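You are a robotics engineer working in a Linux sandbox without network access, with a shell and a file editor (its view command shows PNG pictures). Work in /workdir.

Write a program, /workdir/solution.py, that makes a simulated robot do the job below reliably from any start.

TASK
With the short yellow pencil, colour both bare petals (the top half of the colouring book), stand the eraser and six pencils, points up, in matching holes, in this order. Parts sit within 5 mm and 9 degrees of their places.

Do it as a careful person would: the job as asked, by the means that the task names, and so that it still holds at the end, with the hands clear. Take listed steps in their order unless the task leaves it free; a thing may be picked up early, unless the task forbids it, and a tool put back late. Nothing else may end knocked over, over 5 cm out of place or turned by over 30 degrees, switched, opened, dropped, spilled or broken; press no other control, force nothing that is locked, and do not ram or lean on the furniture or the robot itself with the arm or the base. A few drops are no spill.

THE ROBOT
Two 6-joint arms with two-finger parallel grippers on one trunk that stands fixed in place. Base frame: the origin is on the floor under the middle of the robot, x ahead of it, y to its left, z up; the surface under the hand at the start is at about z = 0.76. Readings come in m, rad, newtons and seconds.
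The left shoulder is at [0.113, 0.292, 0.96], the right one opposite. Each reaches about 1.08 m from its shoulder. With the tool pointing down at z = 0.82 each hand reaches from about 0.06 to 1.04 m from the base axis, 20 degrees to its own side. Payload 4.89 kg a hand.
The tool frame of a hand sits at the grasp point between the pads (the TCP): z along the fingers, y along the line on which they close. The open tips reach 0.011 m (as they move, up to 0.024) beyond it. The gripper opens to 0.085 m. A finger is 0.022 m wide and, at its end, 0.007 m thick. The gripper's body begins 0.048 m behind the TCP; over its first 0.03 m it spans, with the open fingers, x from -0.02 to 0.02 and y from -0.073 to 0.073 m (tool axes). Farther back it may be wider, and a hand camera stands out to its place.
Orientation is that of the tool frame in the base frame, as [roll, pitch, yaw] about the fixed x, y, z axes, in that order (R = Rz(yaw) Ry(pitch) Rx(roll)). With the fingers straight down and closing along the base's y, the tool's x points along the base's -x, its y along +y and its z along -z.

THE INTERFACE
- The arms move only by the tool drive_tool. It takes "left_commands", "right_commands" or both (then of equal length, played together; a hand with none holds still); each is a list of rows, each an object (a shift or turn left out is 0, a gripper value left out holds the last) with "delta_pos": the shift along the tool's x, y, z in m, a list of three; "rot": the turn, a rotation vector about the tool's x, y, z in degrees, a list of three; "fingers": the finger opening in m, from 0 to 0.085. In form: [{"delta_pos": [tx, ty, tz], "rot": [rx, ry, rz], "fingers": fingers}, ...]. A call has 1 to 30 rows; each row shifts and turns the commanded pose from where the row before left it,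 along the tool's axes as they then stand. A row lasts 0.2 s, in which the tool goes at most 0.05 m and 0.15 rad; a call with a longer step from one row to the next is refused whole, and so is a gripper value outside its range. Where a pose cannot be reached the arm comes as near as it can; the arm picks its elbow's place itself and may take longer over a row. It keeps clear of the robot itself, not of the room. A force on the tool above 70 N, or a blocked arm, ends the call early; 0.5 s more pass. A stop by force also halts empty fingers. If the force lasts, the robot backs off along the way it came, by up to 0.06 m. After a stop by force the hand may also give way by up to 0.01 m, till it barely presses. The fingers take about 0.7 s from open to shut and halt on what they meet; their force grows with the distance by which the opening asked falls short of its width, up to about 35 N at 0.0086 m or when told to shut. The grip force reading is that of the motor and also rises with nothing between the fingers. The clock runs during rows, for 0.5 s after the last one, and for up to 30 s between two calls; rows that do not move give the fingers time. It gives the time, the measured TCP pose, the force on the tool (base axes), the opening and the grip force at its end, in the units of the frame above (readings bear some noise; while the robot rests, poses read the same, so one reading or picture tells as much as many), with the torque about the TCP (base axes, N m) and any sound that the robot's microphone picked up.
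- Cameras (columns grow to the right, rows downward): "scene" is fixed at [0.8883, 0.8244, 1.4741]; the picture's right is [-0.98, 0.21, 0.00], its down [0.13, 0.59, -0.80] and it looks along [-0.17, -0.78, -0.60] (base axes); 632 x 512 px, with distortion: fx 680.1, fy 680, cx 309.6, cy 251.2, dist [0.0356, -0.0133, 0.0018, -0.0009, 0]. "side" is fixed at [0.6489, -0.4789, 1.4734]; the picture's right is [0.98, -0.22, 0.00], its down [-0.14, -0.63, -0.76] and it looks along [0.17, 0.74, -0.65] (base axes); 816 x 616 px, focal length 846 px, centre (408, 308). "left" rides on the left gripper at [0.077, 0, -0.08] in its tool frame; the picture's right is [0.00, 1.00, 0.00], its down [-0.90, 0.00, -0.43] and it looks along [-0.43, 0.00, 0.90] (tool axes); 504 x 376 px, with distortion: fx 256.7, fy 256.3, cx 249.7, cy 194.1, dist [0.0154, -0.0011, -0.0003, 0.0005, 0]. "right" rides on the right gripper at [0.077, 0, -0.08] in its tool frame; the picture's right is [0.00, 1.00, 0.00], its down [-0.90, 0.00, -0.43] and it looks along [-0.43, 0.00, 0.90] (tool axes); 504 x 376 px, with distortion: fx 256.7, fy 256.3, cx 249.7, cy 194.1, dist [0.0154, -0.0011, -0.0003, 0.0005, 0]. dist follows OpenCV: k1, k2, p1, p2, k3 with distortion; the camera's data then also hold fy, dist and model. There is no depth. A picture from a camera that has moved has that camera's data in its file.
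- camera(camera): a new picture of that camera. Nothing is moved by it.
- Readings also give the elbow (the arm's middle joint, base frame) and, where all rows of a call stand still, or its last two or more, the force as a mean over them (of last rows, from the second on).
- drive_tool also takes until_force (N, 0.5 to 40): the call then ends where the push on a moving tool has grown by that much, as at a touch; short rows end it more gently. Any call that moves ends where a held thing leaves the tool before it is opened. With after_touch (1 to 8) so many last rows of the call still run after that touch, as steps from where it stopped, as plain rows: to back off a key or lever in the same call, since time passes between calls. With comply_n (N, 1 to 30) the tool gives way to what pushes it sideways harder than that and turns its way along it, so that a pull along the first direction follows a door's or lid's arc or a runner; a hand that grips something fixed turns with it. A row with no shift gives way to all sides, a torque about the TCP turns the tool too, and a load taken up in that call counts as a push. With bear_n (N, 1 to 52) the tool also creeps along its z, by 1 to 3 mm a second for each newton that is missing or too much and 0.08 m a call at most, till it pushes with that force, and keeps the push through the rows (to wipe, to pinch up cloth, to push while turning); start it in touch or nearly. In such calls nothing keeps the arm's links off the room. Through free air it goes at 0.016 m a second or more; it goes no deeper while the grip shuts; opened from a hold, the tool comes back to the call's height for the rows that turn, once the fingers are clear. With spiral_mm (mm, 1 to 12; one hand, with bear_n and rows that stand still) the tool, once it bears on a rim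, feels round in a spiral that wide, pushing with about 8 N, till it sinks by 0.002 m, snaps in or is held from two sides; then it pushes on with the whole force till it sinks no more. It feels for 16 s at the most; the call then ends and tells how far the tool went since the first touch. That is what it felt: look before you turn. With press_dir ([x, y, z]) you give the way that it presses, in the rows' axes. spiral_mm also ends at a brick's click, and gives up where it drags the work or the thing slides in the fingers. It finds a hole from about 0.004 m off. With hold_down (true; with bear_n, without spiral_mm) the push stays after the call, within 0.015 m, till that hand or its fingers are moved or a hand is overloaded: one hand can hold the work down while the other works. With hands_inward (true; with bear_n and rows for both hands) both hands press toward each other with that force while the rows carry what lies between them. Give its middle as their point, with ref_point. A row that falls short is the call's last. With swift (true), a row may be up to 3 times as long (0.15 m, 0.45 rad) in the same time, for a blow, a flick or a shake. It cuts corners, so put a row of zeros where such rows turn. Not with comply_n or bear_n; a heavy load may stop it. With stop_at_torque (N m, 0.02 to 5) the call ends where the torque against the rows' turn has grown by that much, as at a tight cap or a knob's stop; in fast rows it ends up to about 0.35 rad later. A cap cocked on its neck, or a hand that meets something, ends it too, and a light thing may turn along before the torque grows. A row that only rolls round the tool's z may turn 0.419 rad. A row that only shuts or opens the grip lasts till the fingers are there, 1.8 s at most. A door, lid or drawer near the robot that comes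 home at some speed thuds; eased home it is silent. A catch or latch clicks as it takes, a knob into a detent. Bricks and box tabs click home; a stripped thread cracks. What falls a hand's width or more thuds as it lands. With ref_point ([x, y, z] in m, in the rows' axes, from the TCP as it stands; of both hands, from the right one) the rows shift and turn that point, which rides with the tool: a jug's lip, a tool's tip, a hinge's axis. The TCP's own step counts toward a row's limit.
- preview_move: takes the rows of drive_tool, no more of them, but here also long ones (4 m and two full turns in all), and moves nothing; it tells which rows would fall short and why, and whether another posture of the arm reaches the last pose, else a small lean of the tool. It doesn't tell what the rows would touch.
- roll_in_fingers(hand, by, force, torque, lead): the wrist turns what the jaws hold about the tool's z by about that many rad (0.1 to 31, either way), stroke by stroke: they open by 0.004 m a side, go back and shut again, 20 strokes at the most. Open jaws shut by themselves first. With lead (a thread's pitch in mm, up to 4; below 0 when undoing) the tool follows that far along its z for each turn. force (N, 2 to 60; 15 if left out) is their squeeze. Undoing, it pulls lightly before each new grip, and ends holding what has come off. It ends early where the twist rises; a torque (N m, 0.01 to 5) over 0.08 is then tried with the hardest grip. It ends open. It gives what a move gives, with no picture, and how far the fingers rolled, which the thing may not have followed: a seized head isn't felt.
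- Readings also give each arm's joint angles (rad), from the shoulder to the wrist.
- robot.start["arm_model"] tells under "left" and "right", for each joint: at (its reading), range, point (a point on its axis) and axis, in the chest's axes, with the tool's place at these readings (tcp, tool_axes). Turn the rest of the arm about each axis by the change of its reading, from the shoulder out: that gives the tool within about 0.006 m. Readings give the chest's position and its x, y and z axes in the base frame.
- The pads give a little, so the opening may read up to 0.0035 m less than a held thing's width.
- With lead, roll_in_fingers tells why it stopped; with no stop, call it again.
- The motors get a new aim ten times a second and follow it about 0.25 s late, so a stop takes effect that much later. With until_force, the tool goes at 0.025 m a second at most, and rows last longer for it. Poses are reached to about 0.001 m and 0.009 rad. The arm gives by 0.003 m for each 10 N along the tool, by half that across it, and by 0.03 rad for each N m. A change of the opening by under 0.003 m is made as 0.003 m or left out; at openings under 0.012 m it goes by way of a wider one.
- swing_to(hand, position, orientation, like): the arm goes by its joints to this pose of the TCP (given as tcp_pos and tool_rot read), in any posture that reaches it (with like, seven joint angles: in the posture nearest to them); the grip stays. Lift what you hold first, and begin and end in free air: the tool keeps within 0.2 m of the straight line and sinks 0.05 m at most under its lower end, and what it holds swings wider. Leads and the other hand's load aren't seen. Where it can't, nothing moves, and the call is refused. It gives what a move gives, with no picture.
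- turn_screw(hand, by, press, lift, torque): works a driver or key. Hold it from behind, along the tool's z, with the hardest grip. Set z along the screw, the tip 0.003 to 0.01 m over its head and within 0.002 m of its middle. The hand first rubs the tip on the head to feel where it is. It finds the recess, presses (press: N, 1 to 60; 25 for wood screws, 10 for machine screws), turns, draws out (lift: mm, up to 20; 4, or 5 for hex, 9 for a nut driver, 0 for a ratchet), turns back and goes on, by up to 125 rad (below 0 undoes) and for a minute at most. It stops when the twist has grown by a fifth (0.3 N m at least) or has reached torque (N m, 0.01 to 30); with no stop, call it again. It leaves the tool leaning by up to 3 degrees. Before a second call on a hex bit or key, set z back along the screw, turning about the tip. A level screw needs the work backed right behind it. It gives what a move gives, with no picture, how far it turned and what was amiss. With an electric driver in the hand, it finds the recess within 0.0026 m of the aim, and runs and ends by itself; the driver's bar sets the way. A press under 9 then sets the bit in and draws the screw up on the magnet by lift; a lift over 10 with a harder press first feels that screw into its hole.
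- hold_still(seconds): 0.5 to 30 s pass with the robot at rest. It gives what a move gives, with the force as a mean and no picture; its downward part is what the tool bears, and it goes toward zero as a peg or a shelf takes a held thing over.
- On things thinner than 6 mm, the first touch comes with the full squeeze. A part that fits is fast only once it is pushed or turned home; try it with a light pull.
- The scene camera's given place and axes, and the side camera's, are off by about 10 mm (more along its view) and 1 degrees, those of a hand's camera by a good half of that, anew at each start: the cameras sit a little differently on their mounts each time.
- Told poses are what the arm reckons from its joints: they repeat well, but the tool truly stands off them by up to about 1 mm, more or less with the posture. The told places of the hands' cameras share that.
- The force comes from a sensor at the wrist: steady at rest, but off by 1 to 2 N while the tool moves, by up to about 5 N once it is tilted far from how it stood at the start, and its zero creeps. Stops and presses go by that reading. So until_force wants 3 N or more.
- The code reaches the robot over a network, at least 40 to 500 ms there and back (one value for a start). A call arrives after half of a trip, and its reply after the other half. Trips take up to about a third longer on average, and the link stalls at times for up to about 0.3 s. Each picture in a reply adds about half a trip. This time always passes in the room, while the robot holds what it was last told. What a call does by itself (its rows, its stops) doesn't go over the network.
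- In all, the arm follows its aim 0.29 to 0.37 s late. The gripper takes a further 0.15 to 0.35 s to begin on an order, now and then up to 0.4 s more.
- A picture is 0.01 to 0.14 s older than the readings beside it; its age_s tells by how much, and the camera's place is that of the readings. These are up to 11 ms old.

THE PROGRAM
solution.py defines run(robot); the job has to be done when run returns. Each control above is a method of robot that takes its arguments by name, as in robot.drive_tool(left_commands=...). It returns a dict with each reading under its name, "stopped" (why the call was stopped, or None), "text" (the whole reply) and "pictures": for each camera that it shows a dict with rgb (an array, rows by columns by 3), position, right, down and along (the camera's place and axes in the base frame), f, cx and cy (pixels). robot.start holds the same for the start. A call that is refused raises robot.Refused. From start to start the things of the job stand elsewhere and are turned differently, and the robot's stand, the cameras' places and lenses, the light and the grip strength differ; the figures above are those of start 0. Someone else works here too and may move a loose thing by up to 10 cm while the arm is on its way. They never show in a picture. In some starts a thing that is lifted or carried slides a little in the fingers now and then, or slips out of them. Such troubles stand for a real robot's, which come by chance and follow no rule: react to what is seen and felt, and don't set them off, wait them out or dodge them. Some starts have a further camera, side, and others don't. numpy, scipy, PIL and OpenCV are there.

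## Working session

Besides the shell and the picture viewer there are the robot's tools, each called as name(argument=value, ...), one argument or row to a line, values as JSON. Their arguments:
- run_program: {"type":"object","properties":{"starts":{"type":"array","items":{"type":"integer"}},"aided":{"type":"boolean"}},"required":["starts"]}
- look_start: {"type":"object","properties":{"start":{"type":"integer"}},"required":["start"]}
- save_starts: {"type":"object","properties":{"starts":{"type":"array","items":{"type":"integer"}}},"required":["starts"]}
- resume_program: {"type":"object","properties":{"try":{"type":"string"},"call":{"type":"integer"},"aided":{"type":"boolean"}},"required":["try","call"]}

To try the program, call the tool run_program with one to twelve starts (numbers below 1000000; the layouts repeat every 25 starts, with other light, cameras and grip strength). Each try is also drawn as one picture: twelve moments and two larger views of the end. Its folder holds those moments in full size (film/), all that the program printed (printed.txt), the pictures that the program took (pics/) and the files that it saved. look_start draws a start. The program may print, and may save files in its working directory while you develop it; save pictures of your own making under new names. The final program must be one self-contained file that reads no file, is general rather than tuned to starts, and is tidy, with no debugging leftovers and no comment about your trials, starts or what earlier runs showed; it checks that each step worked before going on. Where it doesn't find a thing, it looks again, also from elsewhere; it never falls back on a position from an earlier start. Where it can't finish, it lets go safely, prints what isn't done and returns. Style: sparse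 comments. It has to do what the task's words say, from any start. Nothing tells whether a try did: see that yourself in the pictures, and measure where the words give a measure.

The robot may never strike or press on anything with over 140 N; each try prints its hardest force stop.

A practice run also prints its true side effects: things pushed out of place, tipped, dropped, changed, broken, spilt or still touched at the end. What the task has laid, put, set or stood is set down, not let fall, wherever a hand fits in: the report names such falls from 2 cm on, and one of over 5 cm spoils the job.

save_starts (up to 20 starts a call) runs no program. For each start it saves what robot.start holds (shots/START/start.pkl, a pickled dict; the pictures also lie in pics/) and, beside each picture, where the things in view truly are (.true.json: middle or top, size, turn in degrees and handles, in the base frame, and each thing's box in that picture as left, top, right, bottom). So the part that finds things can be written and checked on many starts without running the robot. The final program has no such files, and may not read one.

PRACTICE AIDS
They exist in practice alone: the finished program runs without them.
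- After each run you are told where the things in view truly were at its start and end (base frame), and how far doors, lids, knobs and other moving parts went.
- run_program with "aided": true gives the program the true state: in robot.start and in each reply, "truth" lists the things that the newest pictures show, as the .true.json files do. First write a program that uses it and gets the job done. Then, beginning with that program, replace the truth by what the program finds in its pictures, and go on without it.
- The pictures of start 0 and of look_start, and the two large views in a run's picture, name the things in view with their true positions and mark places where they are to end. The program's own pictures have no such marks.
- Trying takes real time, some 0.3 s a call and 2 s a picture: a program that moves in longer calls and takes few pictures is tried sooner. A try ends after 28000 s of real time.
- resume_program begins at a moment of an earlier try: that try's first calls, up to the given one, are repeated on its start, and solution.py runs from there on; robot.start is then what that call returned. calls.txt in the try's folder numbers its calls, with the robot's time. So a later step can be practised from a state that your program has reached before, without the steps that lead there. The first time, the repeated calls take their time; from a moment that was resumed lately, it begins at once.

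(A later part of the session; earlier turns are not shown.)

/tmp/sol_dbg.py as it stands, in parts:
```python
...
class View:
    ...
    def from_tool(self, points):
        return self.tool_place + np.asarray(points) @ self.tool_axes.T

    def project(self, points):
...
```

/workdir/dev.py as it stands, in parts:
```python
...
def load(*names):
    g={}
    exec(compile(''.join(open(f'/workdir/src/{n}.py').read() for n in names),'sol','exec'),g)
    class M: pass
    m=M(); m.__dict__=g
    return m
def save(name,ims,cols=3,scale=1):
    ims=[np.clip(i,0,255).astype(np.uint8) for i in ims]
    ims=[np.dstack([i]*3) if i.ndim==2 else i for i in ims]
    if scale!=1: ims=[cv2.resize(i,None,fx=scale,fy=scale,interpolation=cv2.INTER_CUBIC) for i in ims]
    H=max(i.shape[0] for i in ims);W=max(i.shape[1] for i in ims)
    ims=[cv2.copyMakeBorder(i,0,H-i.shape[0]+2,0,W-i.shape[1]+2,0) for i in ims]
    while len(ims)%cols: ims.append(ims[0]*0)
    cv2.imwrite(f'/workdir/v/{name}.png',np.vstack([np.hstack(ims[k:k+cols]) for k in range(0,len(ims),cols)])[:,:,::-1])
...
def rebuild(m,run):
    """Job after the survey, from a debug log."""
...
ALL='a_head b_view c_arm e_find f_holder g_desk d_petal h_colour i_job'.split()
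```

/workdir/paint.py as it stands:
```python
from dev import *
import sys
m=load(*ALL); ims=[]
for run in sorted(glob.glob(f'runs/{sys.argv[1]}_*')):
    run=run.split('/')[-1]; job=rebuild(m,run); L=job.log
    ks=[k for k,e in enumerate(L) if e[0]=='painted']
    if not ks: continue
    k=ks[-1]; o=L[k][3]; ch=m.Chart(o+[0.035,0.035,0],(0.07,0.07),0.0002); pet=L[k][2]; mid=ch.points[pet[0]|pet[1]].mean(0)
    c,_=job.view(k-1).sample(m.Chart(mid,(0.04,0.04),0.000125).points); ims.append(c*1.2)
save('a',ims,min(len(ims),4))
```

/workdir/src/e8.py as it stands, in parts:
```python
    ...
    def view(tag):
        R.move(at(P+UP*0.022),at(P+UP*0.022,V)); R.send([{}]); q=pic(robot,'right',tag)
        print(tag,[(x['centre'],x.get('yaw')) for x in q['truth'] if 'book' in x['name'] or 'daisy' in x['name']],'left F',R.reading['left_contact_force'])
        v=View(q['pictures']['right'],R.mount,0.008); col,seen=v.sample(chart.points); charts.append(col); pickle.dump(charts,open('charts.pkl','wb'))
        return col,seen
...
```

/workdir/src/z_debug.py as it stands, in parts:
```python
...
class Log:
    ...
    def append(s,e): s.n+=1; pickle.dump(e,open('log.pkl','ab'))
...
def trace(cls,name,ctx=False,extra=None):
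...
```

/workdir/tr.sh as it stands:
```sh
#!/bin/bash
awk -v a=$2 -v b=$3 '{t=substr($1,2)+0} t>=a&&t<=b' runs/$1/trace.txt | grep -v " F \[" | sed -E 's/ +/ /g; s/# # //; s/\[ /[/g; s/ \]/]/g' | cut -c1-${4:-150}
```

run_program(
  starts=[61,67,71,72,65,77,79,84],
)

```text
start 61: the program ran to its end; ended at 1340 s after 872 calls; force stops 0; side effects: none; picture: runs/029_start61/film.png
truly, at the start (base frame, m): short yellow pencil middle [0.56, 0.094, 0.763], turned 170.0 degrees; top half of the colouring book middle [0.76, -0.078, 0.764], turned to -0.0 degrees (shut 0.0, open 178.0); white eraser middle [0.55, 0.207, 0.766], turned 79.0 degrees; short red pencil middle [0.781, 0.15, 0.763], turned 53.0 degrees; short green pencil middle [0.766, 0.078, 0.763], turned 17.0 degrees; short blue pencil middle [0.646, 0.16, 0.763], turned 0.0 degrees; short grey pencil middle [0.658, 0.215, 0.763], turned -17.0 degrees; worn orange pencil middle [0.665, 0.12, 0.763], turned 24.0 degrees; colouring book middle [0.758, -0.06, 0.761], turned -90.0 degrees; pencil tin lid middle [0.673, 0.34, 0.778], turned to -0.0 degrees (shut 0.0, open 112.0); pearl hair pin middle [0.732, -0.211, 0.763], turned -90.0 degrees; blue pencil tin middle [0.675, 0.34, 0.768], turned -90.0 degrees; rubber stamp middle [0.66, 0.54, 0.798], turned -82.0 degrees; red fabric rose middle [0.782, -0.239, 0.783], turned -90.0 degrees; white rose arrangement middle [0.841, 0.003, 0.807], turned -90.0 degrees; pearl hair pin middle [0.643, -0.302, 0.763], turned -20.0 degrees
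truly, at the end (base frame, m): short yellow pencil middle [0.862, 0.197, 0.814], turned 175.0 degrees; top half of the colouring book middle [0.763, -0.081, 0.764], turned to -0.0 degrees (shut 0.0, open 178.0); white eraser middle [0.861, 0.073, 0.801], turned -120.0 degrees; short red pencil middle [0.862, 0.177, 0.814], turned 107.0 degrees; short green pencil middle [0.862, 0.157, 0.814], turned 151.0 degrees; short blue pencil middle [0.862, 0.136, 0.814], turned 103.0 degrees; short grey pencil middle [0.862, 0.117, 0.814], turned 12.0 degrees; worn orange pencil middle [0.862, 0.097, 0.808], turned -179.0 degrees; sharpener switch middle [0.692, -0.422, 0.87], slid to 0.0 (shut 0.0, open 0.016); rubber stamp middle [0.66, 0.54, 0.798], turned -82.0 degrees; electric pencil sharpener middle [0.665, -0.43, 0.812], turned -90.0 degrees; shavings drawer middle [0.647, -0.43, 0.784], slid to 0.0 (shut 0.0, open 0.042); pencil tin lid middle [0.673, 0.34, 0.778], turned to -0.0 degrees (shut 0.0, open 112.0); pearl hair pin middle [0.643, -0.302, 0.763], turned -20.0 degrees; blue pencil tin middle [0.675, 0.34, 0.768], turned -90.0 degrees; plywood plaque middle [0.66, -0.745, 0.762], turned -84.0 degrees
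truly, parts that move: top half of the colouring book turns from 0 (shut) to 178 (open) degrees: -0 at the start, -0 to -0 on the way, -0 at the end; pencil tin lid turns from 0 (shut) to 112 (open) degrees: -0 at the start, -0 to -0 on the way, -0 at the end; sharpener switch slides from 0 (shut) to 16 (open) mm: 0 at the start, 0 to 0 on the way, 0 at the end; shavings drawer slides from 0 (shut) to 42 (open) mm: 0 at the start, 0 to 0 on the way, 0 at the end; ink pad lid turns from 0 (shut) to 112 (open) degrees: -0 at the start, -0 to -0 on the way, -0 at the end
t166 PRINT colour: the pencil has shifted in the fingers
t340 PRINT colour: the pencil has shifted in the fingers
t453 PRINT colour: the pencil has shifted in the fingers
t1340 PRINT Done.

start 67: the program ran to its end; ended at 995 s after 643 calls; force stops 0; side effects: none; picture: runs/029_start67/film.png
truly, at the start (base frame, m): short yellow pencil middle [0.715, -0.078, 0.767], turned 153.0 degrees; top half of the colouring book middle [0.846, -0.131, 0.764], turned to -0.0 degrees (shut 0.0, open 178.0); white eraser middle [0.737, 0.069, 0.766], turned 138.0 degrees; short red pencil middle [0.806, 0.155, 0.763], turned 178.0 degrees; short green pencil middle [0.849, 0.031, 0.763], turned 30.0 degrees; short blue pencil middle [0.78, 0.125, 0.763], turned -2.0 degrees; short grey pencil middle [0.638, 0.148, 0.763], turned -101.0 degrees; worn orange pencil middle [0.614, -0.069, 0.763], turned -132.0 degrees; pencil tin lid middle [0.773, 0.29, 0.778], turned to -0.0 degrees (shut 0.0, open 112.0); blue pencil tin middle [0.775, 0.29, 0.768], turned -90.0 degrees; rubber stamp middle [0.76, 0.49, 0.798], turned -82.0 degrees
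truly, at the end (base frame, m): short yellow pencil middle [0.962, 0.146, 0.814], turned -125.0 degrees; top half of the colouring book middle [0.847, -0.132, 0.764], turned to -0.0 degrees (shut 0.0, open 178.0); white eraser middle [0.962, 0.022, 0.801], turned -93.0 degrees; short red pencil middle [0.961, 0.126, 0.814], turned 95.0 degrees; short green pencil middle [0.962, 0.106, 0.814], turned 72.0 degrees; short blue pencil middle [0.962, 0.085, 0.814], turned 96.0 degrees; short grey pencil middle [0.962, 0.066, 0.814], turned 116.0 degrees; worn orange pencil middle [0.962, 0.045, 0.808], turned 152.0 degrees; shavings drawer middle [0.747, -0.48, 0.784], slid to 0.0 (shut 0.0, open 0.042); electric pencil sharpener middle [0.765, -0.48, 0.812], turned -90.0 degrees; sharpener switch middle [0.792, -0.472, 0.87], slid to 0.0 (shut 0.0, open 0.016); rubber stamp middle [0.76, 0.49, 0.798], turned -82.0 degrees; pearl hair pin middle [0.743, -0.352, 0.763], turned -20.0 degrees
truly, parts that move: top half of the colouring book turns from 0 (shut) to 178 (open) degrees: -0 at the start, -0 to -0 on the way, -0 at the end; pencil tin lid turns from 0 (shut) to 112 (open) degrees: -0 at the start, -0 to -0 on the way, -0 at the end; sharpener switch slides from 0 (shut) to 16 (open) mm: 0 at the start, 0 to 0 on the way, 0 at the end; shavings drawer slides from 0 (shut) to 42 (open) mm: 0 at the start, 0 to 0 on the way, 0 at the end; ink pad lid turns from 0 (shut) to 112 (open) degrees: -0 at the start, -0 to -0 on the way, -0 at the end
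t994 PRINT Done.

start 71: the program ran to its end; ended at 1276 s after 694 calls; force stops 0; side effects: none; picture: runs/029_start71/film.png
truly, at the start (base frame, m): short yellow pencil middle [0.735, 0.036, 0.768], turned 120.0 degrees; top half of the colouring book middle [0.846, -0.081, 0.764], turned to -0.0 degrees (shut 0.0, open 178.0); white eraser middle [0.859, 0.142, 0.766], turned -90.0 degrees; short red pencil middle [0.691, 0.149, 0.763], turned -56.0 degrees; short green pencil middle [0.786, 0.101, 0.763], turned -6.0 degrees; short blue pencil middle [0.782, 0.178, 0.763], turned 2.0 degrees; short grey pencil middle [0.779, 0.216, 0.763], turned -18.0 degrees; worn orange pencil middle [0.654, 0.063, 0.763], turned 164.0 degrees; pencil tin lid middle [0.773, 0.34, 0.778], turned to -0.0 degrees (shut 0.0, open 112.0); blue pencil tin middle [0.775, 0.34, 0.768], turned -90.0 degrees; pearl hair pin middle [0.743, -0.302, 0.763], turned -20.0 degrees; pearl hair pin middle [0.832, -0.211, 0.763], turned -90.0 degrees; sharpener switch middle [0.792, -0.422, 0.87], slid to 0.0 (shut 0.0, open 0.016); colouring book middle [0.844, -0.064, 0.761], turned -90.0 degrees; white fabric blossom middle [0.842, -0.281, 0.769], turned -90.0 degrees; red fabric rose middle [0.882, -0.239, 0.783], turned -90.0 degrees
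truly, at the end (base frame, m): short yellow pencil middle [0.962, 0.195, 0.814], turned 55.0 degrees; top half of the colouring book middle [0.847, -0.081, 0.764], turned to -0.0 degrees (shut 0.0, open 178.0); white eraser middle [0.963, 0.073, 0.801], turned -55.0 degrees; short red pencil middle [0.962, 0.175, 0.814], turned -125.0 degrees; short green pencil middle [0.963, 0.156, 0.814], turned 89.0 degrees; short blue pencil middle [0.962, 0.135, 0.814], turned 90.0 degrees; short grey pencil middle [0.962, 0.116, 0.814], turned 75.0 degrees; worn orange pencil middle [0.963, 0.096, 0.808], turned 131.0 degrees; rubber stamp middle [0.76, 0.54, 0.798], turned -82.0 degrees; shavings drawer middle [0.747, -0.43, 0.784], slid to 0.0 (shut 0.0, open 0.042); electric pencil sharpener middle [0.765, -0.43, 0.812], turned -90.0 degrees; sharpener switch middle [0.792, -0.422, 0.87], slid to 0.0 (shut 0.0, open 0.016); pearl hair pin middle [0.743, -0.302, 0.763], turned -20.0 degrees
truly, parts that move: top half of the colouring book turns from 0 (shut) to 178 (open) degrees: -0 at the start, -0 to -0 on the way, -0 at the end; pencil tin lid turns from 0 (shut) to 112 (open) degrees: -0 at the start, -0 to -0 on the way, -0 at the end; sharpener switch slides from 0 (shut) to 16 (open) mm: 0 at the start, 0 to 0 on the way, 0 at the end; shavings drawer slides from 0 (shut) to 42 (open) mm: 0 at the start, 0 to 0 on the way, 0 at the end; ink pad lid turns from 0 (shut) to 112 (open) degrees: -0 at the start, -0 to -0 on the way, -0 at the end
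t204 PRINT colour: the yellow pencil slipped from the fingers
t1276 PRINT Done.

start 72: the program ran to its end; ended at 1113 s after 651 calls; force stops 0; side effects: none; picture: runs/029_start72/film.png
truly, at the start (base frame, m): short yellow pencil middle [0.715, 0.078, 0.768], turned -157.0 degrees; top half of the colouring book middle [0.746, -0.031, 0.764], turned to -0.0 degrees (shut 0.0, open 178.0); white eraser middle [0.754, 0.148, 0.766], turned 75.0 degrees; short red pencil middle [0.663, 0.2, 0.763], turned 2.0 degrees; short green pencil middle [0.64, 0.159, 0.763], turned 4.0 degrees; short blue pencil middle [0.782, 0.219, 0.763], turned -30.0 degrees; short grey pencil middle [0.54, 0.153, 0.763], turned 59.0 degrees; worn orange pencil middle [0.673, 0.247, 0.763], turned -152.0 degrees; pencil tin lid middle [0.673, 0.39, 0.778], turned to -0.0 degrees (shut 0.0, open 112.0); pearl hair pin middle [0.732, -0.161, 0.763], turned -90.0 degrees; colouring book middle [0.744, -0.014, 0.761], turned -90.0 degrees; blue pencil tin middle [0.675, 0.39, 0.768], turned -90.0 degrees; rubber stamp middle [0.66, 0.59, 0.798], turned -82.0 degrees; pearl hair pin middle [0.643, -0.252, 0.763], turned -20.0 degrees; red fabric rose middle [0.782, -0.189, 0.783], turned -90.0 degrees; white fabric blossom middle [0.742, -0.231, 0.769], turned -90.0 degrees
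truly, at the end (base frame, m): short yellow pencil middle [0.861, 0.246, 0.814], turned 175.0 degrees; top half of the colouring book middle [0.747, -0.031, 0.764], turned to -0.0 degrees (shut 0.0, open 178.0); white eraser middle [0.862, 0.123, 0.801], turned -93.0 degrees; short red pencil middle [0.862, 0.226, 0.814], turned 50.0 degrees; short green pencil middle [0.862, 0.206, 0.814], turned 77.0 degrees; short blue pencil middle [0.862, 0.186, 0.814], turned 93.0 degrees; short grey pencil middle [0.862, 0.166, 0.814], turned 95.0 degrees; worn orange pencil middle [0.862, 0.146, 0.808], turned 158.0 degrees; rubber stamp middle [0.66, 0.59, 0.798], turned -82.0 degrees; sharpener switch middle [0.692, -0.372, 0.87], slid to 0.0 (shut 0.0, open 0.016); electric pencil sharpener middle [0.665, -0.38, 0.812], turned -90.0 degrees; shavings drawer middle [0.647, -0.38, 0.784], slid to 0.0 (shut 0.0, open 0.042); pencil tin lid middle [0.673, 0.39, 0.778], turned to -0.0 degrees (shut 0.0, open 112.0); blue pencil tin middle [0.675, 0.39, 0.768], turned -90.0 degrees; plywood plaque middle [0.66, -0.695, 0.762], turned -84.0 degrees; pearl hair pin middle [0.643, -0.252, 0.763], turned -20.0 degrees
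truly, parts that move: top half of the colouring book turns from 0 (shut) to 178 (open) degrees: -0 at the start, -0 to -0 on the way, -0 at the end; pencil tin lid turns from 0 (shut) to 112 (open) degrees: -0 at the start, -0 to -0 on the way, -0 at the end; sharpener switch slides from 0 (shut) to 16 (open) mm: 0 at the start, 0 to 0 on the way, 0 at the end; shavings drawer slides from 0 (shut) to 42 (open) mm: 0 at the start, 0 to 0 on the way, 0 at the end; ink pad lid turns from 0 (shut) to 112 (open) degrees: -0 at the start, -0 to -0 on the way, -0 at the end
t656 PRINT stow: the grey pencil was not there
t1113 PRINT Done.

start 65: the program ran to its end; ended at 1073 s after 666 calls; force stops 0; side effects: none; picture: runs/029_start65/film.png
truly, at the start (base frame, m): short yellow pencil middle [0.786, 0.005, 0.767], turned -106.0 degrees; top half of the colouring book middle [0.896, -0.131, 0.764], turned to -0.0 degrees (shut 0.0, open 178.0); white eraser middle [0.904, 0.145, 0.766], turned 105.0 degrees; short red pencil middle [0.678, 0.117, 0.763], turned -16.0 degrees; short green pencil middle [0.678, -0.009, 0.763], turned 34.0 degrees; short blue pencil middle [0.798, 0.121, 0.763], turned 9.0 degrees; short grey pencil middle [0.826, 0.164, 0.763], turned 9.0 degrees; worn orange pencil middle [0.904, 0.053, 0.763], turned 62.0 degrees; pencil tin lid middle [0.823, 0.29, 0.778], turned to -0.0 degrees (shut 0.0, open 112.0); blue pencil tin middle [0.825, 0.29, 0.768], turned -90.0 degrees; rubber stamp middle [0.81, 0.49, 0.798], turned -82.0 degrees; pencil shaving middle [0.976, 0.215, 0.767], turned 120.0 degrees; pencil shaving middle [0.985, 0.234, 0.767], turned 50.0 degrees; white dish middle [0.99, 0.22, 0.774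], turned -90.0 degrees; pencil shaving middle [0.995, 0.206, 0.767], turned -90.0 degrees; pencil shaving middle [1.004, 0.224, 0.767], turned -20.0 degrees
truly, at the end (base frame, m): short yellow pencil middle [1.012, 0.146, 0.814], turned -65.0 degrees; top half of the colouring book middle [0.896, -0.132, 0.764], turned to -0.0 degrees (shut 0.0, open 178.0); white eraser middle [1.013, 0.023, 0.801], turned -67.0 degrees; short red pencil middle [1.012, 0.126, 0.814], turned 87.0 degrees; short green pencil middle [1.012, 0.106, 0.814], turned 20.0 degrees; short blue pencil middle [1.012, 0.086, 0.814], turned 76.0 degrees; short grey pencil middle [0.826, 0.164, 0.763], turned 9.0 degrees; worn orange pencil middle [1.012, 0.046, 0.808], turned 136.0 degrees; shavings drawer middle [0.797, -0.48, 0.784], slid to 0.0 (shut 0.0, open 0.042); electric pencil sharpener middle [0.815, -0.48, 0.812], turned -90.0 degrees; sharpener switch middle [0.842, -0.472, 0.87], slid to 0.0 (shut 0.0, open 0.016); rubber stamp middle [0.81, 0.49, 0.798], turned -82.0 degrees
truly, parts that move: top half of the colouring book turns from 0 (shut) to 178 (open) degrees: -0 at the start, -0 to -0 on the way, -0 at the end; pencil tin lid turns from 0 (shut) to 112 (open) degrees: -0 at the start, -0 to -0 on the way, -0 at the end; sharpener switch slides from 0 (shut) to 16 (open) mm: 0 at the start, 0 to 0 on the way, 0 at the end; shavings drawer slides from 0 (shut) to 42 (open) mm: 0 at the start, 0 to 0 on the way, 0 at the end; ink pad lid turns from 0 (shut) to 112 (open) degrees: -0 at the start, -0 to -0 on the way, -0 at the end
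t617 PRINT stow: missed the orange pencil
t624 PRINT stow: the orange pencil was not there
t630 PRINT stow: the orange pencil was not there
t747 PRINT stow: no way to take the grey pencil
t748 PRINT stow: no way to take the grey pencil
t748 PRINT stow: no way to take the grey pencil
t748 PRINT stow: no way to take the grey pencil
t748 PRINT stow: no way to take the grey pencil
t748 PRINT stow: no way to take the grey pencil
t748 PRINT stow: no way to take the grey pencil
t748 PRINT stow: no way to take the grey pencil
t748 PRINT stow: no way to take the grey pencil
t748 PRINT stow: no way to take the grey pencil
t748 PRINT stow: no way to take the grey pencil
t748 PRINT stow: no way to take the grey pencil
t1064 PRINT stow: no way to take the grey pencil
t1066 PRINT stow: no way to take the grey pencil
t1066 PRINT stow: no way to take the grey pencil
t1066 PRINT stow: no way to take the grey pencil
t1073 PRINT Not done: standing the grey pencil

start 77: the program ran to its end; ended at 1198 s after 692 calls; force stops 0; side effects: none; picture: runs/029_start77/film.png
truly, at the start (base frame, m): short yellow pencil middle [0.88, 0.009, 0.768], turned 85.0 degrees; top half of the colouring book middle [0.896, -0.031, 0.764], turned to -0.0 degrees (shut 0.0, open 178.0); white eraser middle [0.706, 0.156, 0.766], turned -61.0 degrees; short red pencil middle [0.694, 0.285, 0.763], turned 93.0 degrees; short green pencil middle [0.901, 0.154, 0.763], turned -163.0 degrees; short blue pencil middle [0.819, 0.209, 0.763], turned 11.0 degrees; short grey pencil middle [0.71, 0.004, 0.763], turned 86.0 degrees; worn orange pencil middle [0.843, 0.105, 0.763], turned 17.0 degrees; pencil tin lid middle [0.823, 0.39, 0.778], turned to -0.0 degrees (shut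 0.0, open 112.0); rubber stamp middle [0.81, 0.59, 0.798], turned -82.0 degrees; blue pencil tin middle [0.825, 0.39, 0.768], turned -90.0 degrees; pearl hair pin middle [0.793, -0.252, 0.763], turned -20.0 degrees
truly, at the end (base frame, m): short yellow pencil middle [1.012, 0.246, 0.814], turned 123.0 degrees; top half of the colouring book middle [0.896, -0.03, 0.764], turned to -0.0 degrees (shut 0.0, open 178.0); white eraser middle [1.011, 0.122, 0.801], turned -115.0 degrees; short red pencil middle [1.012, 0.226, 0.814], turned 90.0 degrees; short green pencil middle [1.012, 0.206, 0.814], turned 82.0 degrees; short blue pencil middle [1.012, 0.186, 0.814], turned 89.0 degrees; short grey pencil middle [1.012, 0.166, 0.814], turned 92.0 degrees; worn orange pencil middle [1.011, 0.146, 0.808], turned 164.0 degrees; rubber stamp middle [0.81, 0.59, 0.798], turned -82.0 degrees
truly, parts that move: top half of the colouring book turns from 0 (shut) to 178 (open) degrees: -0 at the start, -0 to -0 on the way, -0 at the end; pencil tin lid turns from 0 (shut) to 112 (open) degrees: -0 at the start, -0 to -0 on the way, -0 at the end; sharpener switch slides from 0 (shut) to 16 (open) mm: 0 at the start, 0 to 0 on the way, 0 at the end; shavings drawer slides from 0 (shut) to 42 (open) mm: 0 at the start, 0 to 0 on the way, 0 at the end; ink pad lid turns from 0 (shut) to 112 (open) degrees: -0 at the start, -0 to -0 on the way, -0 at the end; desk lamp switch slides from 0 (shut) to 2 (open) mm: -0 at the start, -0 to -0 on the way, -0 at the end
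t509 PRINT stow: missed the eraser
t694 PRINT stow: the grey pencil was not there
t1051 PRINT stow: the red pencil slipped from the fingers
t1198 PRINT Done.

start 79: the program ran to its end; ended at 808 s after 456 calls; force stops 0; side effects: none; picture: runs/029_start79/film.png
truly, at the start (base frame, m): short yellow pencil middle [0.872, 0.096, 0.767], turned -162.0 degrees; top half of the colouring book middle [0.896, -0.031, 0.764], turned to -0.0 degrees (shut 0.0, open 178.0); white eraser middle [0.921, 0.166, 0.766], turned -49.0 degrees; short red pencil middle [0.704, 0.264, 0.763], turned 55.0 degrees; short green pencil middle [0.684, 0.083, 0.763], turned 94.0 degrees; short blue pencil middle [0.81, 0.196, 0.763], turned 5.0 degrees; short grey pencil middle [0.81, 0.226, 0.763], turned -2.0 degrees; worn orange pencil middle [0.766, 0.109, 0.763], turned 0.0 degrees; rubber stamp middle [0.81, 0.59, 0.798], turned -82.0 degrees; pencil tin lid middle [0.823, 0.39, 0.778], turned to -0.0 degrees (shut 0.0, open 112.0); blue pencil tin middle [0.825, 0.39, 0.768], turned -90.0 degrees; pearl hair pin middle [0.793, -0.252, 0.763], turned -20.0 degrees; pearl hair pin middle [0.882, -0.161, 0.763], turned -90.0 degrees; colouring book middle [0.894, -0.014, 0.761], turned -90.0 degrees; sharpener switch middle [0.842, -0.372, 0.87], slid to 0.0 (shut 0.0, open 0.016)
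truly, at the end (base frame, m): short yellow pencil middle [0.872, 0.096, 0.767], turned -162.0 degrees; top half of the colouring book middle [0.896, -0.031, 0.764], turned to -0.0 degrees (shut 0.0, open 178.0); white eraser middle [1.013, 0.123, 0.801], turned -78.0 degrees; short red pencil middle [1.012, 0.226, 0.814], turned 116.0 degrees; short green pencil middle [1.011, 0.206, 0.814], turned 61.0 degrees; short blue pencil middle [1.012, 0.186, 0.814], turned 78.0 degrees; short grey pencil middle [1.012, 0.166, 0.814], turned 122.0 degrees; worn orange pencil middle [1.012, 0.146, 0.808], turned -180.0 degrees; rubber stamp middle [0.81, 0.59, 0.798], turned -82.0 degrees
truly, parts that move: top half of the colouring book turns from 0 (shut) to 178 (open) degrees: -0 at the start, -0 to -0 on the way, -0 at the end; pencil tin lid turns from 0 (shut) to 112 (open) degrees: -0 at the start, -0 to -0 on the way, -0 at the end; sharpener switch slides from 0 (shut) to 16 (open) mm: 0 at the start, 0 to 0 on the way, 0 at the end; shavings drawer slides from 0 (shut) to 42 (open) mm: 0 at the start, 0 to 0 on the way, 0 at the end
t114 PRINT colour: the yellow pencil was not there
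t120 PRINT colour: the yellow pencil was not there
t126 PRINT colour: the yellow pencil was not there
t133 PRINT colour: the yellow pencil was not there
t139 PRINT colour: the yellow pencil was not there
t145 PRINT colour: the yellow pencil was not there
t151 PRINT colour: the yellow pencil was not there
t158 PRINT colour: the yellow pencil was not there
t164 PRINT colour: the yellow pencil was not there
t170 PRINT colour: the yellow pencil was not there
t176 PRINT colour: the yellow pencil was not there
t182 PRINT colour: the yellow pencil was not there
t694 PRINT stow: the yellow pencil was not there
t700 PRINT stow: the yellow pencil was not there
t706 PRINT stow: the yellow pencil was not there
t713 PRINT stow: the yellow pencil was not there
t719 PRINT stow: the yellow pencil was not there
t725 PRINT stow: the yellow pencil was not there
t731 PRINT stow: the yellow pencil was not there
t737 PRINT stow: the yellow pencil was not there
t743 PRINT stow: the yellow pencil was not there
t751 PRINT stow: the yellow pencil was not there
t767 PRINT stow: the yellow pencil was not there
t773 PRINT stow: the yellow pencil was not there
t782 PRINT stow: the yellow pencil was not there
t788 PRINT stow: the yellow pencil was not there
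t794 PRINT stow: the yellow pencil was not there
t800 PRINT stow: the yellow pencil was not there
t808 PRINT Not done: colouring the petals, standing the yellow pencil

start 84: the program ran to its end; ended at 1416 s after 901 calls; force stops 0; side effects: none; picture: runs/029_start84/film.png
truly, at the start (base frame, m): short yellow pencil middle [0.793, -0.041, 0.768], turned 4.0 degrees; top half of the colouring book middle [0.896, -0.081, 0.764], turned to -0.0 degrees (shut 0.0, open 178.0); white eraser middle [0.876, 0.117, 0.766], turned -149.0 degrees; short red pencil middle [0.72, 0.138, 0.763], turned -63.0 degrees; short green pencil middle [0.729, 0.256, 0.763], turned 101.0 degrees; short blue pencil middle [0.743, 0.008, 0.765], turned 33.0 degrees; short grey pencil middle [0.871, 0.202, 0.763], turned -6.0 degrees; worn orange pencil middle [0.823, 0.063, 0.763], turned 0.0 degrees; pencil tin lid middle [0.823, 0.34, 0.778], turned to -0.0 degrees (shut 0.0, open 112.0); blue pencil tin middle [0.825, 0.34, 0.768], turned -90.0 degrees; rubber stamp middle [0.81, 0.54, 0.798], turned -82.0 degrees; pearl hair pin middle [0.793, -0.302, 0.763], turned -20.0 degrees; pearl hair pin middle [0.882, -0.211, 0.763], turned -90.0 degrees; sharpener switch middle [0.842, -0.422, 0.87], slid to 0.0 (shut 0.0, open 0.016); pencil shaving middle [0.976, 0.265, 0.767], turned 120.0 degrees; pencil shaving middle [0.985, 0.284, 0.767], turned 50.0 degrees
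truly, at the end (base frame, m): short yellow pencil middle [1.012, 0.196, 0.814], turned -65.0 degrees; top half of the colouring book middle [0.898, -0.079, 0.764], turned to -0.0 degrees (shut 0.0, open 178.0); white eraser middle [1.012, 0.072, 0.801], turned -80.0 degrees; short red pencil middle [1.012, 0.176, 0.814], turned 72.0 degrees; short green pencil middle [1.012, 0.156, 0.814], turned 117.0 degrees; short blue pencil middle [1.012, 0.136, 0.814], turned 86.0 degrees; short grey pencil middle [0.871, 0.202, 0.763], turned -6.0 degrees; worn orange pencil middle [1.012, 0.095, 0.808], turned 138.0 degrees; rubber stamp middle [0.81, 0.54, 0.798], turned -82.0 degrees; shavings drawer middle [0.797, -0.43, 0.784], slid to 0.0 (shut 0.0, open 0.042); electric pencil sharpener middle [0.815, -0.43, 0.812], turned -90.0 degrees; sharpener switch middle [0.842, -0.422, 0.87], slid to 0.0 (shut 0.0, open 0.016)
truly, parts that move: top half of the colouring book turns from 0 (shut) to 178 (open) degrees: -0 at the start, -0 to -0 on the way, -0 at the end; pencil tin lid turns from 0 (shut) to 112 (open) degrees: -0 at the start, -0 to -0 on the way, -0 at the end; sharpener switch slides from 0 (shut) to 16 (open) mm: 0 at the start, 0 to 0 on the way, 0 at the end; shavings drawer slides from 0 (shut) to 42 (open) mm: 0 at the start, 0 to 0 on the way, 0 at the end; ink pad lid turns from 0 (shut) to 112 (open) degrees: -0 at the start, -0 to -0 on the way, -0 at the end
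t521 PRINT colour: the petals still show white
t897 PRINT stow: missed the eraser
t1074 PRINT stow: no way to take the grey pencil
t1076 PRINT stow: no way to take the grey pencil
t1076 PRINT stow: no way to take the grey pencil
t1076 PRINT stow: no way to take the grey pencil
t1076 PRINT stow: no way to take the grey pencil
t1076 PRINT stow: no way to take the grey pencil
t1076 PRINT stow: no way to take the grey pencil
t1076 PRINT stow: no way to take the grey pencil
t1076 PRINT stow: no way to take the grey pencil
t1076 PRINT stow: no way to take the grey pencil
t1076 PRINT stow: no way to take the grey pencil
t1076 PRINT stow: no way to take the grey pencil
t1406 PRINT stow: no way to take the grey pencil
t1408 PRINT stow: no way to take the grey pencil
t1408 PRINT stow: no way to take the grey pencil
t1408 PRINT stow: no way to take the grey pencil
t1416 PRINT Not done: standing the grey pencil
```

```bash
cd /workdir; for s in 65 84; do grep -n "spot grey" runs/029_start$s/trace.txt | cut -c1-170 | head -5; done; grep -n "spot yellow" runs/029_start79/trace.txt | cut -c1-170| head -6; cat dev.py
```

```text
13:t86     spot grey # # 0.1800 -> True ([0.9833 0.0826 0.7635],-1.5031,0.4246)
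13:t92     spot grey # # 0.1800 -> True ([0.9851 0.1747 0.7635],-1.6188,0.4631)
12:t83     spot yellow # # 0.1800 -> True ([0.8741 0.0979 0.7635],-2.8734,0.7119)
19:t114     spot yellow # # -> False ([0.8741 0.0979 0.7635],-2.8734,0.7119)
22:t117   spot yellow # # -> True ([0.872  0.0957 0.7635],-2.8154,1.1335)
23:t117   spot yellow # # -> True ([0.872  0.0957 0.7635],-2.8154,1.1570)
27:t120     spot yellow # # -> False ([0.872  0.0957 0.7635],-2.8154,1.1570)
30:t123   spot yellow # # -> True ([0.872  0.0957 0.7635],-2.8154,1.1171)
import numpy as np, cv2, pickle, json, glob
from scipy.spatial.transform import Rotation as Rot
np.set_printoptions(precision=4,suppress=True,linewidth=160)
class Cam:
    def __init__(s,p,shift=(0,0,0)):
        s.C=np.array(p['position'])+shift; s.R=np.array([p['right'],p['down'],p['along']]).T
        s.K=np.array([[p['f'],0,p['cx']],[0,p.get('fy',p['f']),p['cy']],[0,0,1.]]); s.d=np.array(p.get('dist',np.zeros(5)),float); s.rgb=p.get('rgb')
    def ray(s,uv):
        n=cv2.undistortPoints(np.array(uv,float).reshape(-1,1,2),s.K,s.d).reshape(-1,2)
        d=np.c_[n,np.ones(len(n))]@s.R.T
        return (d/np.linalg.norm(d,axis=1,keepdims=True)).squeeze()
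    def proj(s,P):
        q=(np.array(P,float).reshape(-1,3)-s.C)@s.R
        return cv2.projectPoints(q,np.zeros(3),np.zeros(3),s.K,s.d)[0].reshape(-1,2)
    def at(s,uv,z):
        d=s.ray(uv); return s.C+d*((z-s.C[2])/d[...,2])[...,None]
def tri(obs):
    A=np.zeros((3,3));b=np.zeros(3)
    for c,uv in obs:
        d=c.ray(uv);M=np.eye(3)-np.outer(d,d);A+=M;b+=M@c.C
    P=np.linalg.solve(A,b)
    return P,[np.round(np.linalg.norm(c.proj(P)[0]-uv),1) for c,uv in obs]
def truth(s):
    T={}
    for f in glob.glob(f'shots/{s%25}/pics/*.true.json'):
        for t in json.load(open(f))['things']: T[t['name']]=t
    return T
def shift(s):
    return np.array([0.896,-0.031,0.764])-truth(s)['top half of the colouring book']['centre']
def shot(s,c,desk=True):
    return Cam(pickle.load(open(f'shots/{s}/start.pkl','rb'))['pictures'][c],shift(s) if desk else (0,0,0))
def load(*names):
    g={}
    exec(compile(''.join(open(f'/workdir/src/{n}.py').read() for n in names),'sol','exec'),g)
    class M: pass
    m=M(); m.__dict__=g
    return m
def save(name,ims,cols=3,scale=1):
    ims=[np.clip(i,0,255).astype(np.uint8) for i in ims]
    ims=[np.dstack([i]*3) if i.ndim==2 else i for i in ims]
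    if scale!=1: ims=[cv2.resize(i,None,fx=scale,fy=scale,interpolation=cv2.INTER_CUBIC) for i in ims]
    H=max(i.shape[0] for i in ims);W=max(i.shape[1] for i in ims)
    ims=[cv2.copyMakeBorder(i,0,H-i.shape[0]+2,0,W-i.shape[1]+2,0) for i in ims]
    while len(ims)%cols: ims.append(ims[0]*0)
    cv2.imwrite(f'/workdir/v/{name}.png',np.vstack([np.hstack(ims[k:k+cols]) for k in range(0,len(ims),cols)])[:,:,::-1])
def survey(m,run):
    """-> truth, list of (hand,tag,view) with calibrated mounts"""
    import os
    st,L=pickle.load(open(f'/workdir/runs/{run}/log.pkl','rb'))
    mo={h:m.Mount(st,h) for h in m.HANDS}
    for l in open(f'/workdir/runs/{run}/printed.txt'):
        if ' miss ' in l: mo[l.split()[0]].error=np.array(l.split('[')[1].split(']')[0].split(),float); mo[l.split()[0]].measured=True
    T={t['name']:t for t in st['truth']}
    for h,tag,q,w in L:
        for t in q['truth']: T.setdefault(t['name'],t)
    V=[(h,tag,m.View(q['pictures'][h],mo[h],w)) for h,tag,q,w in L]
    cf=f'/workdir/runs/{run}/cal.pkl'
    if not os.path.exists(cf):
        B=np.array(T['top half of the colouring book']['centre'])+[-0.03,0,0]
        for hand in mo: m.measure_mount([v for h,t,v in V if h==hand and t in('cal','scan','petal')],B)
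        pickle.dump({h:mo[h].error for h in mo},open(cf,'wb'))
    for h,e in pickle.load(open(cf,'rb')).items(): mo[h].error=e
    for hand in mo: mo[hand].balance([v for h,t,v in V if h==hand and t in('cal','scan')])
    return T,V,st
RUNS=sorted(r.split('/')[-1] for r in glob.glob('/workdir/runs/01[45]_*'))
def readlog(run):
    L=[]; f=open(f'/workdir/runs/{run}/log.pkl','rb')
    while True:
        try: L.append(pickle.load(f))
        except EOFError: return L
import os
def rebuild(m,run):
    """Job after the survey, from a debug log."""
    if os.path.exists(f'/workdir/runs/{run}/end.pkl'): D=pickle.load(open(f'/workdir/runs/{run}/end.pkl','rb')); L=readlog(run)
    else: D=pickle.load(open(f'/workdir/runs/{run}/log.pkl','rb')); L=D['log']
    class R: start=D['start']; Refused=KeyError
    job=m.Job(R())
    for a in job.arms: a.mount.error,a.mount.gain=D['mounts'][a.hand]; a.mount.measured=True; a.page=0.7647
    arms=dict(zip(m.HANDS,job.arms))
    job.view=lambda k: m.View(L[k][3],arms[L[k][1]].mount,L[k][4]); job.log=L
    job.views=[job.view(k) for k,e in enumerate(L) if e[0]=='view' and e[2].startswith('survey')]
    tr=open(f'/workdir/runs/{run}/trace.txt').read()
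    job.book=np.array(tr.split('measure_mount [')[1].split(']')[0].split(),float)
    return job
def finish(m,job):
    middle=job.book+[-0.08,0.23,0]; h=job.holder
    h.locate(job.views[:-3],middle,m.Desk.SIZE); h.refine(job.views[-3:]); h.order=h.read_order(job.views[-3:]); h.lost=False
    job.desk=m.Desk(job.views,middle,0.7647); job.desk.build(h.pose[:3],h.pose[3],h.SIZE,h.pose[2])
    job.take_stock(job.views,[m.ERASER]+sorted(m.PENCILS,key=lambda k:k.tint=='grey'))
    job.colouring=m.Colouring(job.right,job.find_flower(job.views))
ALL='a_head b_view c_arm e_find f_holder g_desk d_petal h_colour i_job'.split()
```

```bash
cd /workdir; python paint.py 029; for s in 61 67 71 72 65 77 84; do echo == $s; grep -E "gaps|correct_tip|PRINT colour" runs/029_start$s/trace.txt | sed -E 's/ +/ /g; s/correct_tip.*None//; s/np.float64//g; s/array//' | cut -c1-110 | awk '/gaps/{printf "%s %s %s", $1,$3,$4; next} /PRINT/{print; next} {printf " | d%s n%s\n",$(NF-1),$NF}' | tr '\n' ';' | cut -c1-900; echo; done
```

```text
== 61
t157 [1.0, 1.0]t166 PRINT colour: the pencil has shifted in the fingers;t216 [1.0, 1.0]t257 [0.841, 1.0] | d(0.47), n37);t332 [0.835, 0.335] | d(0.28), n74);t340 PRINT colour: the pencil has shifted in the fingers;t392 [0.827, 0.341]t429 [0.724, 0.345] | d(3.27), n32);t444 [0.724, 0.36] | d(5.44), n8);t453 PRINT colour: the pencil has shifted in the fingers;t504 [0.745, 0.311]t538 [0.73, 0.321] | d(0.51), n28);t611 [0.208, 0.323] | d(0.29), n71);t648 [0.191, 0.122] | d(0.28), n32);t678 [0.016, 0.117] | d(0.35), n24);t698 [0.014, 0.005] | d(0.3), n13);

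== 67
t176 [1.0, 1.0]t216 [0.74, 1.0] | d(0.38), n35);t290 [0.744, 0.17] | d(0.22), n76);t365 [0.252, 0.182] | d(0.22), n75);t402 [0.012, 0.199] | d(0.26), n32);t428 [0.013, 0.013] | d(0.26), n19);

== 71
t204 PRINT colour: the yellow pencil slipped from the fingers;t295 [1.0, 1.0]t346 [0.721, 1.0] | d(0.39), n35);t440 [0.707, 0.097] | d(0.21), n76);t534 [0.189, 0.103] | d(0.23), n74);t575 [0.03, 0.103] | d(0.23), n27);t600 [0.034, 0.0] | d(0.24), n14);

== 72
t195 [1.0, 1.0]t242 [0.817, 1.0] | d(0.54), n36);t323 [0.826, 0.176] | d(0.23), n69);t422 [0.017, 0.167] | d(0.2), n86);t455 [0.023, 0.019] | d(0.23), n21);

== 65
t186 [1.0, 1.0]t231 [0.724, 1.0] | d(0.41), n36);t312 [0.72, 0.272] | d(0.25), n76);t395 [0.072, 0.256] | d(0.18), n78);t428 [0.053, 0.0] | d(0.24), n25);t447 [0.019, 0.0] | d(0.32), n10);

== 77
t198 [1.0, 1.0]t246 [0.691, 1.0] | d(0.35), n36);t331 [0.68, 0.28] | d(0.25), n75);t415 [0.074, 0.203] | d(0.17), n73);t443 [0.107, 0.019] | d(0.21), n19);t467 [0.0, 0.017] | d(0.24), n14);

== 84
t199 [1.0, 1.0]t251 [0.999, 1.0] | d(3.29), n39);t272 [1.0, 1.0] | d(4.87), n12);t290 [0.998, 1.0] | d(3.77), n10);t311 [0.999, 1.0] | d(4.72), n12);t332 [0.995, 1.0] | d(4.34), n12);t354 [1.0, 1.0] | d(4.22), n12);t372 [0.998, 1.0] | d(2.84), n10);t394 [0.999, 1.0] | d(2.56), n12);t415 [1.0, 1.0] | d(4.03), n12);t434 [1.0, 1.0] | d(1.24), n10);t500 [1.0, 1.0] | d(4.33), n54);t519 [0.999, 0.977] | d(4.12), n10);t521 PRINT colour: the petals still show white;t576 [0.995, 1.0]t610 [0.995, 0.827] | d(0.36), n23);t725 [0.329, 0.841] | d(0.26), n99);t805 [0.31, 0.005] | d(0.25), n68);t855 [0.002, 0.002] | d(0.24), n37);
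```

View /workdir/v/a.png

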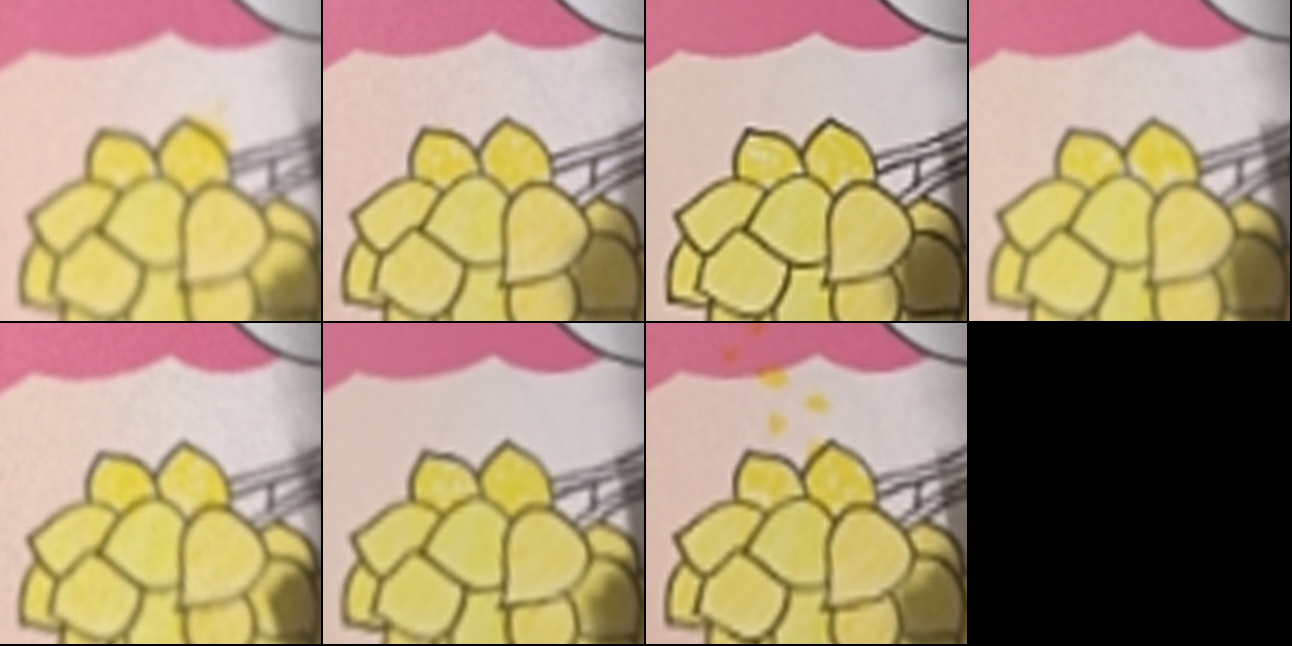

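```bash
cd /workdir; ./tr.sh 029_start84 190 275 160; awk '{t=substr($1,2)+0} t>=205&&t<=225' runs/029_start84/trace.txt | grep " F \[" | head -12 | cut -c1-100
```

```text
t190 feel left [-0. -0. -0.0983] 3.5000 0.0050 -> False at [0.8743 -0.0073 0.8002] F[0.2 -0.4 1.] w0.0605
t193 feel left [-0. -0. -0.025] 5 0.0020 -> True at [0.8745 -0.0073 0.7862] F[0.1 -0.5 1.6] w0.0605
t199 gaps [1.0, 1.0] [0.0285 -0. 0.0218]
t199 > draw #
t206 feel right [-0. -0. -0.018] 3 0.0008 -> True at [0.9387 -0.0972 0.8005] F[0.6 1.9 -3.5] w0.0081 butt [0.9956 -0.0924 0.8236]
t251 gaps [0.999, 1.0] [0.0291 -0. 0.0225]
t251 correct_tip # -> None (array([0.0256, -0.0034, 0.0257]), np.float64(3.29), 39)
t251 > draw #
t257 feel right [-0. -0. -0.018] 3 0.0008 -> True at [0.9358 -0.1016 0.8008] F[1.1 1.5 -3.7] w0.0081 butt [0.9926 -0.0968 0.8241]
t272 gaps [1.0, 1.0] [0.0258 -0.0034 0.0259]
t272 correct_tip # -> None (array([0.0239, 0.001 , 0.0276]), np.float64(4.87), 12)
t272 > draw #
t206     F [ 0.6  1.9 -3.5] z 0.8005 w 0.0081
t208     F [ 0.3  1.7 -0.6] z 0.8003 w 0.0081
t210     F [ 0.9  1.6 -0.6] z 0.8003 w 0.0081
t210     F [ 1.7  1.4 -0.6] z 0.8003 w 0.0081
t212     F [ 1.1  3.1 -2. ] z 0.8008 w 0.0081
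t213     F [ 1.3  2.4 -2.2] z 0.8008 w 0.0081
t214     F [ 0.7  2.2 -1.9] z 0.8008 w 0.0081
t215     F [ 0.6  0.7 -2.1] z 0.8006 w 0.0081
t216     F [ 1.1  1.5 -1.9] z 0.8006 w 0.0081
t217     F [ 1.1  1.8 -2. ] z 0.8006 w 0.0081
t218     F [ 0.2  2.5 -2. ] z 0.8006 w 0.0081
t219     F [ 0.5  3.  -2.4] z 0.8006 w 0.0081
```

```bash
cd /workdir; cat > t30.py <<'E'
from dev import *
import sys
m=load(*ALL); ims=[]
for run,sel in (('029_start84',[0,1,13]),('029_start61',[0,1,2,3,4,5,6]),('029_start67',[0,1])):
    job=rebuild(m,run); L=job.log
    ks=[k for k,e in enumerate(L) if e[0]=='painted']
    tips=[np.array(l.split('] [')[1].split(']')[0].split(),float) for l in open(f'runs/{run}/trace.txt') if ' gaps ' in l]
    for i in sel:
        v=job.view(ks[i]-1); p=v.project(v.from_tool(tips[i])); c=v.project(v.from_tool([0.022,0,0.0218]))
        x,y=np.int32(c); im=cv2.resize(v.rgb[y-45:y+35,x-40:x+40],None,fx=4,fy=4,interpolation=cv2.INTER_CUBIC)
        q=np.int32((p-[x-40,y-45]+0.5)*4); cv2.circle(im,(int(q[0]),int(q[1])),3,(255,0,0),1); ims.append(im)
save('a',ims,4)
E
python t30.py
```

```text
(no output)
```

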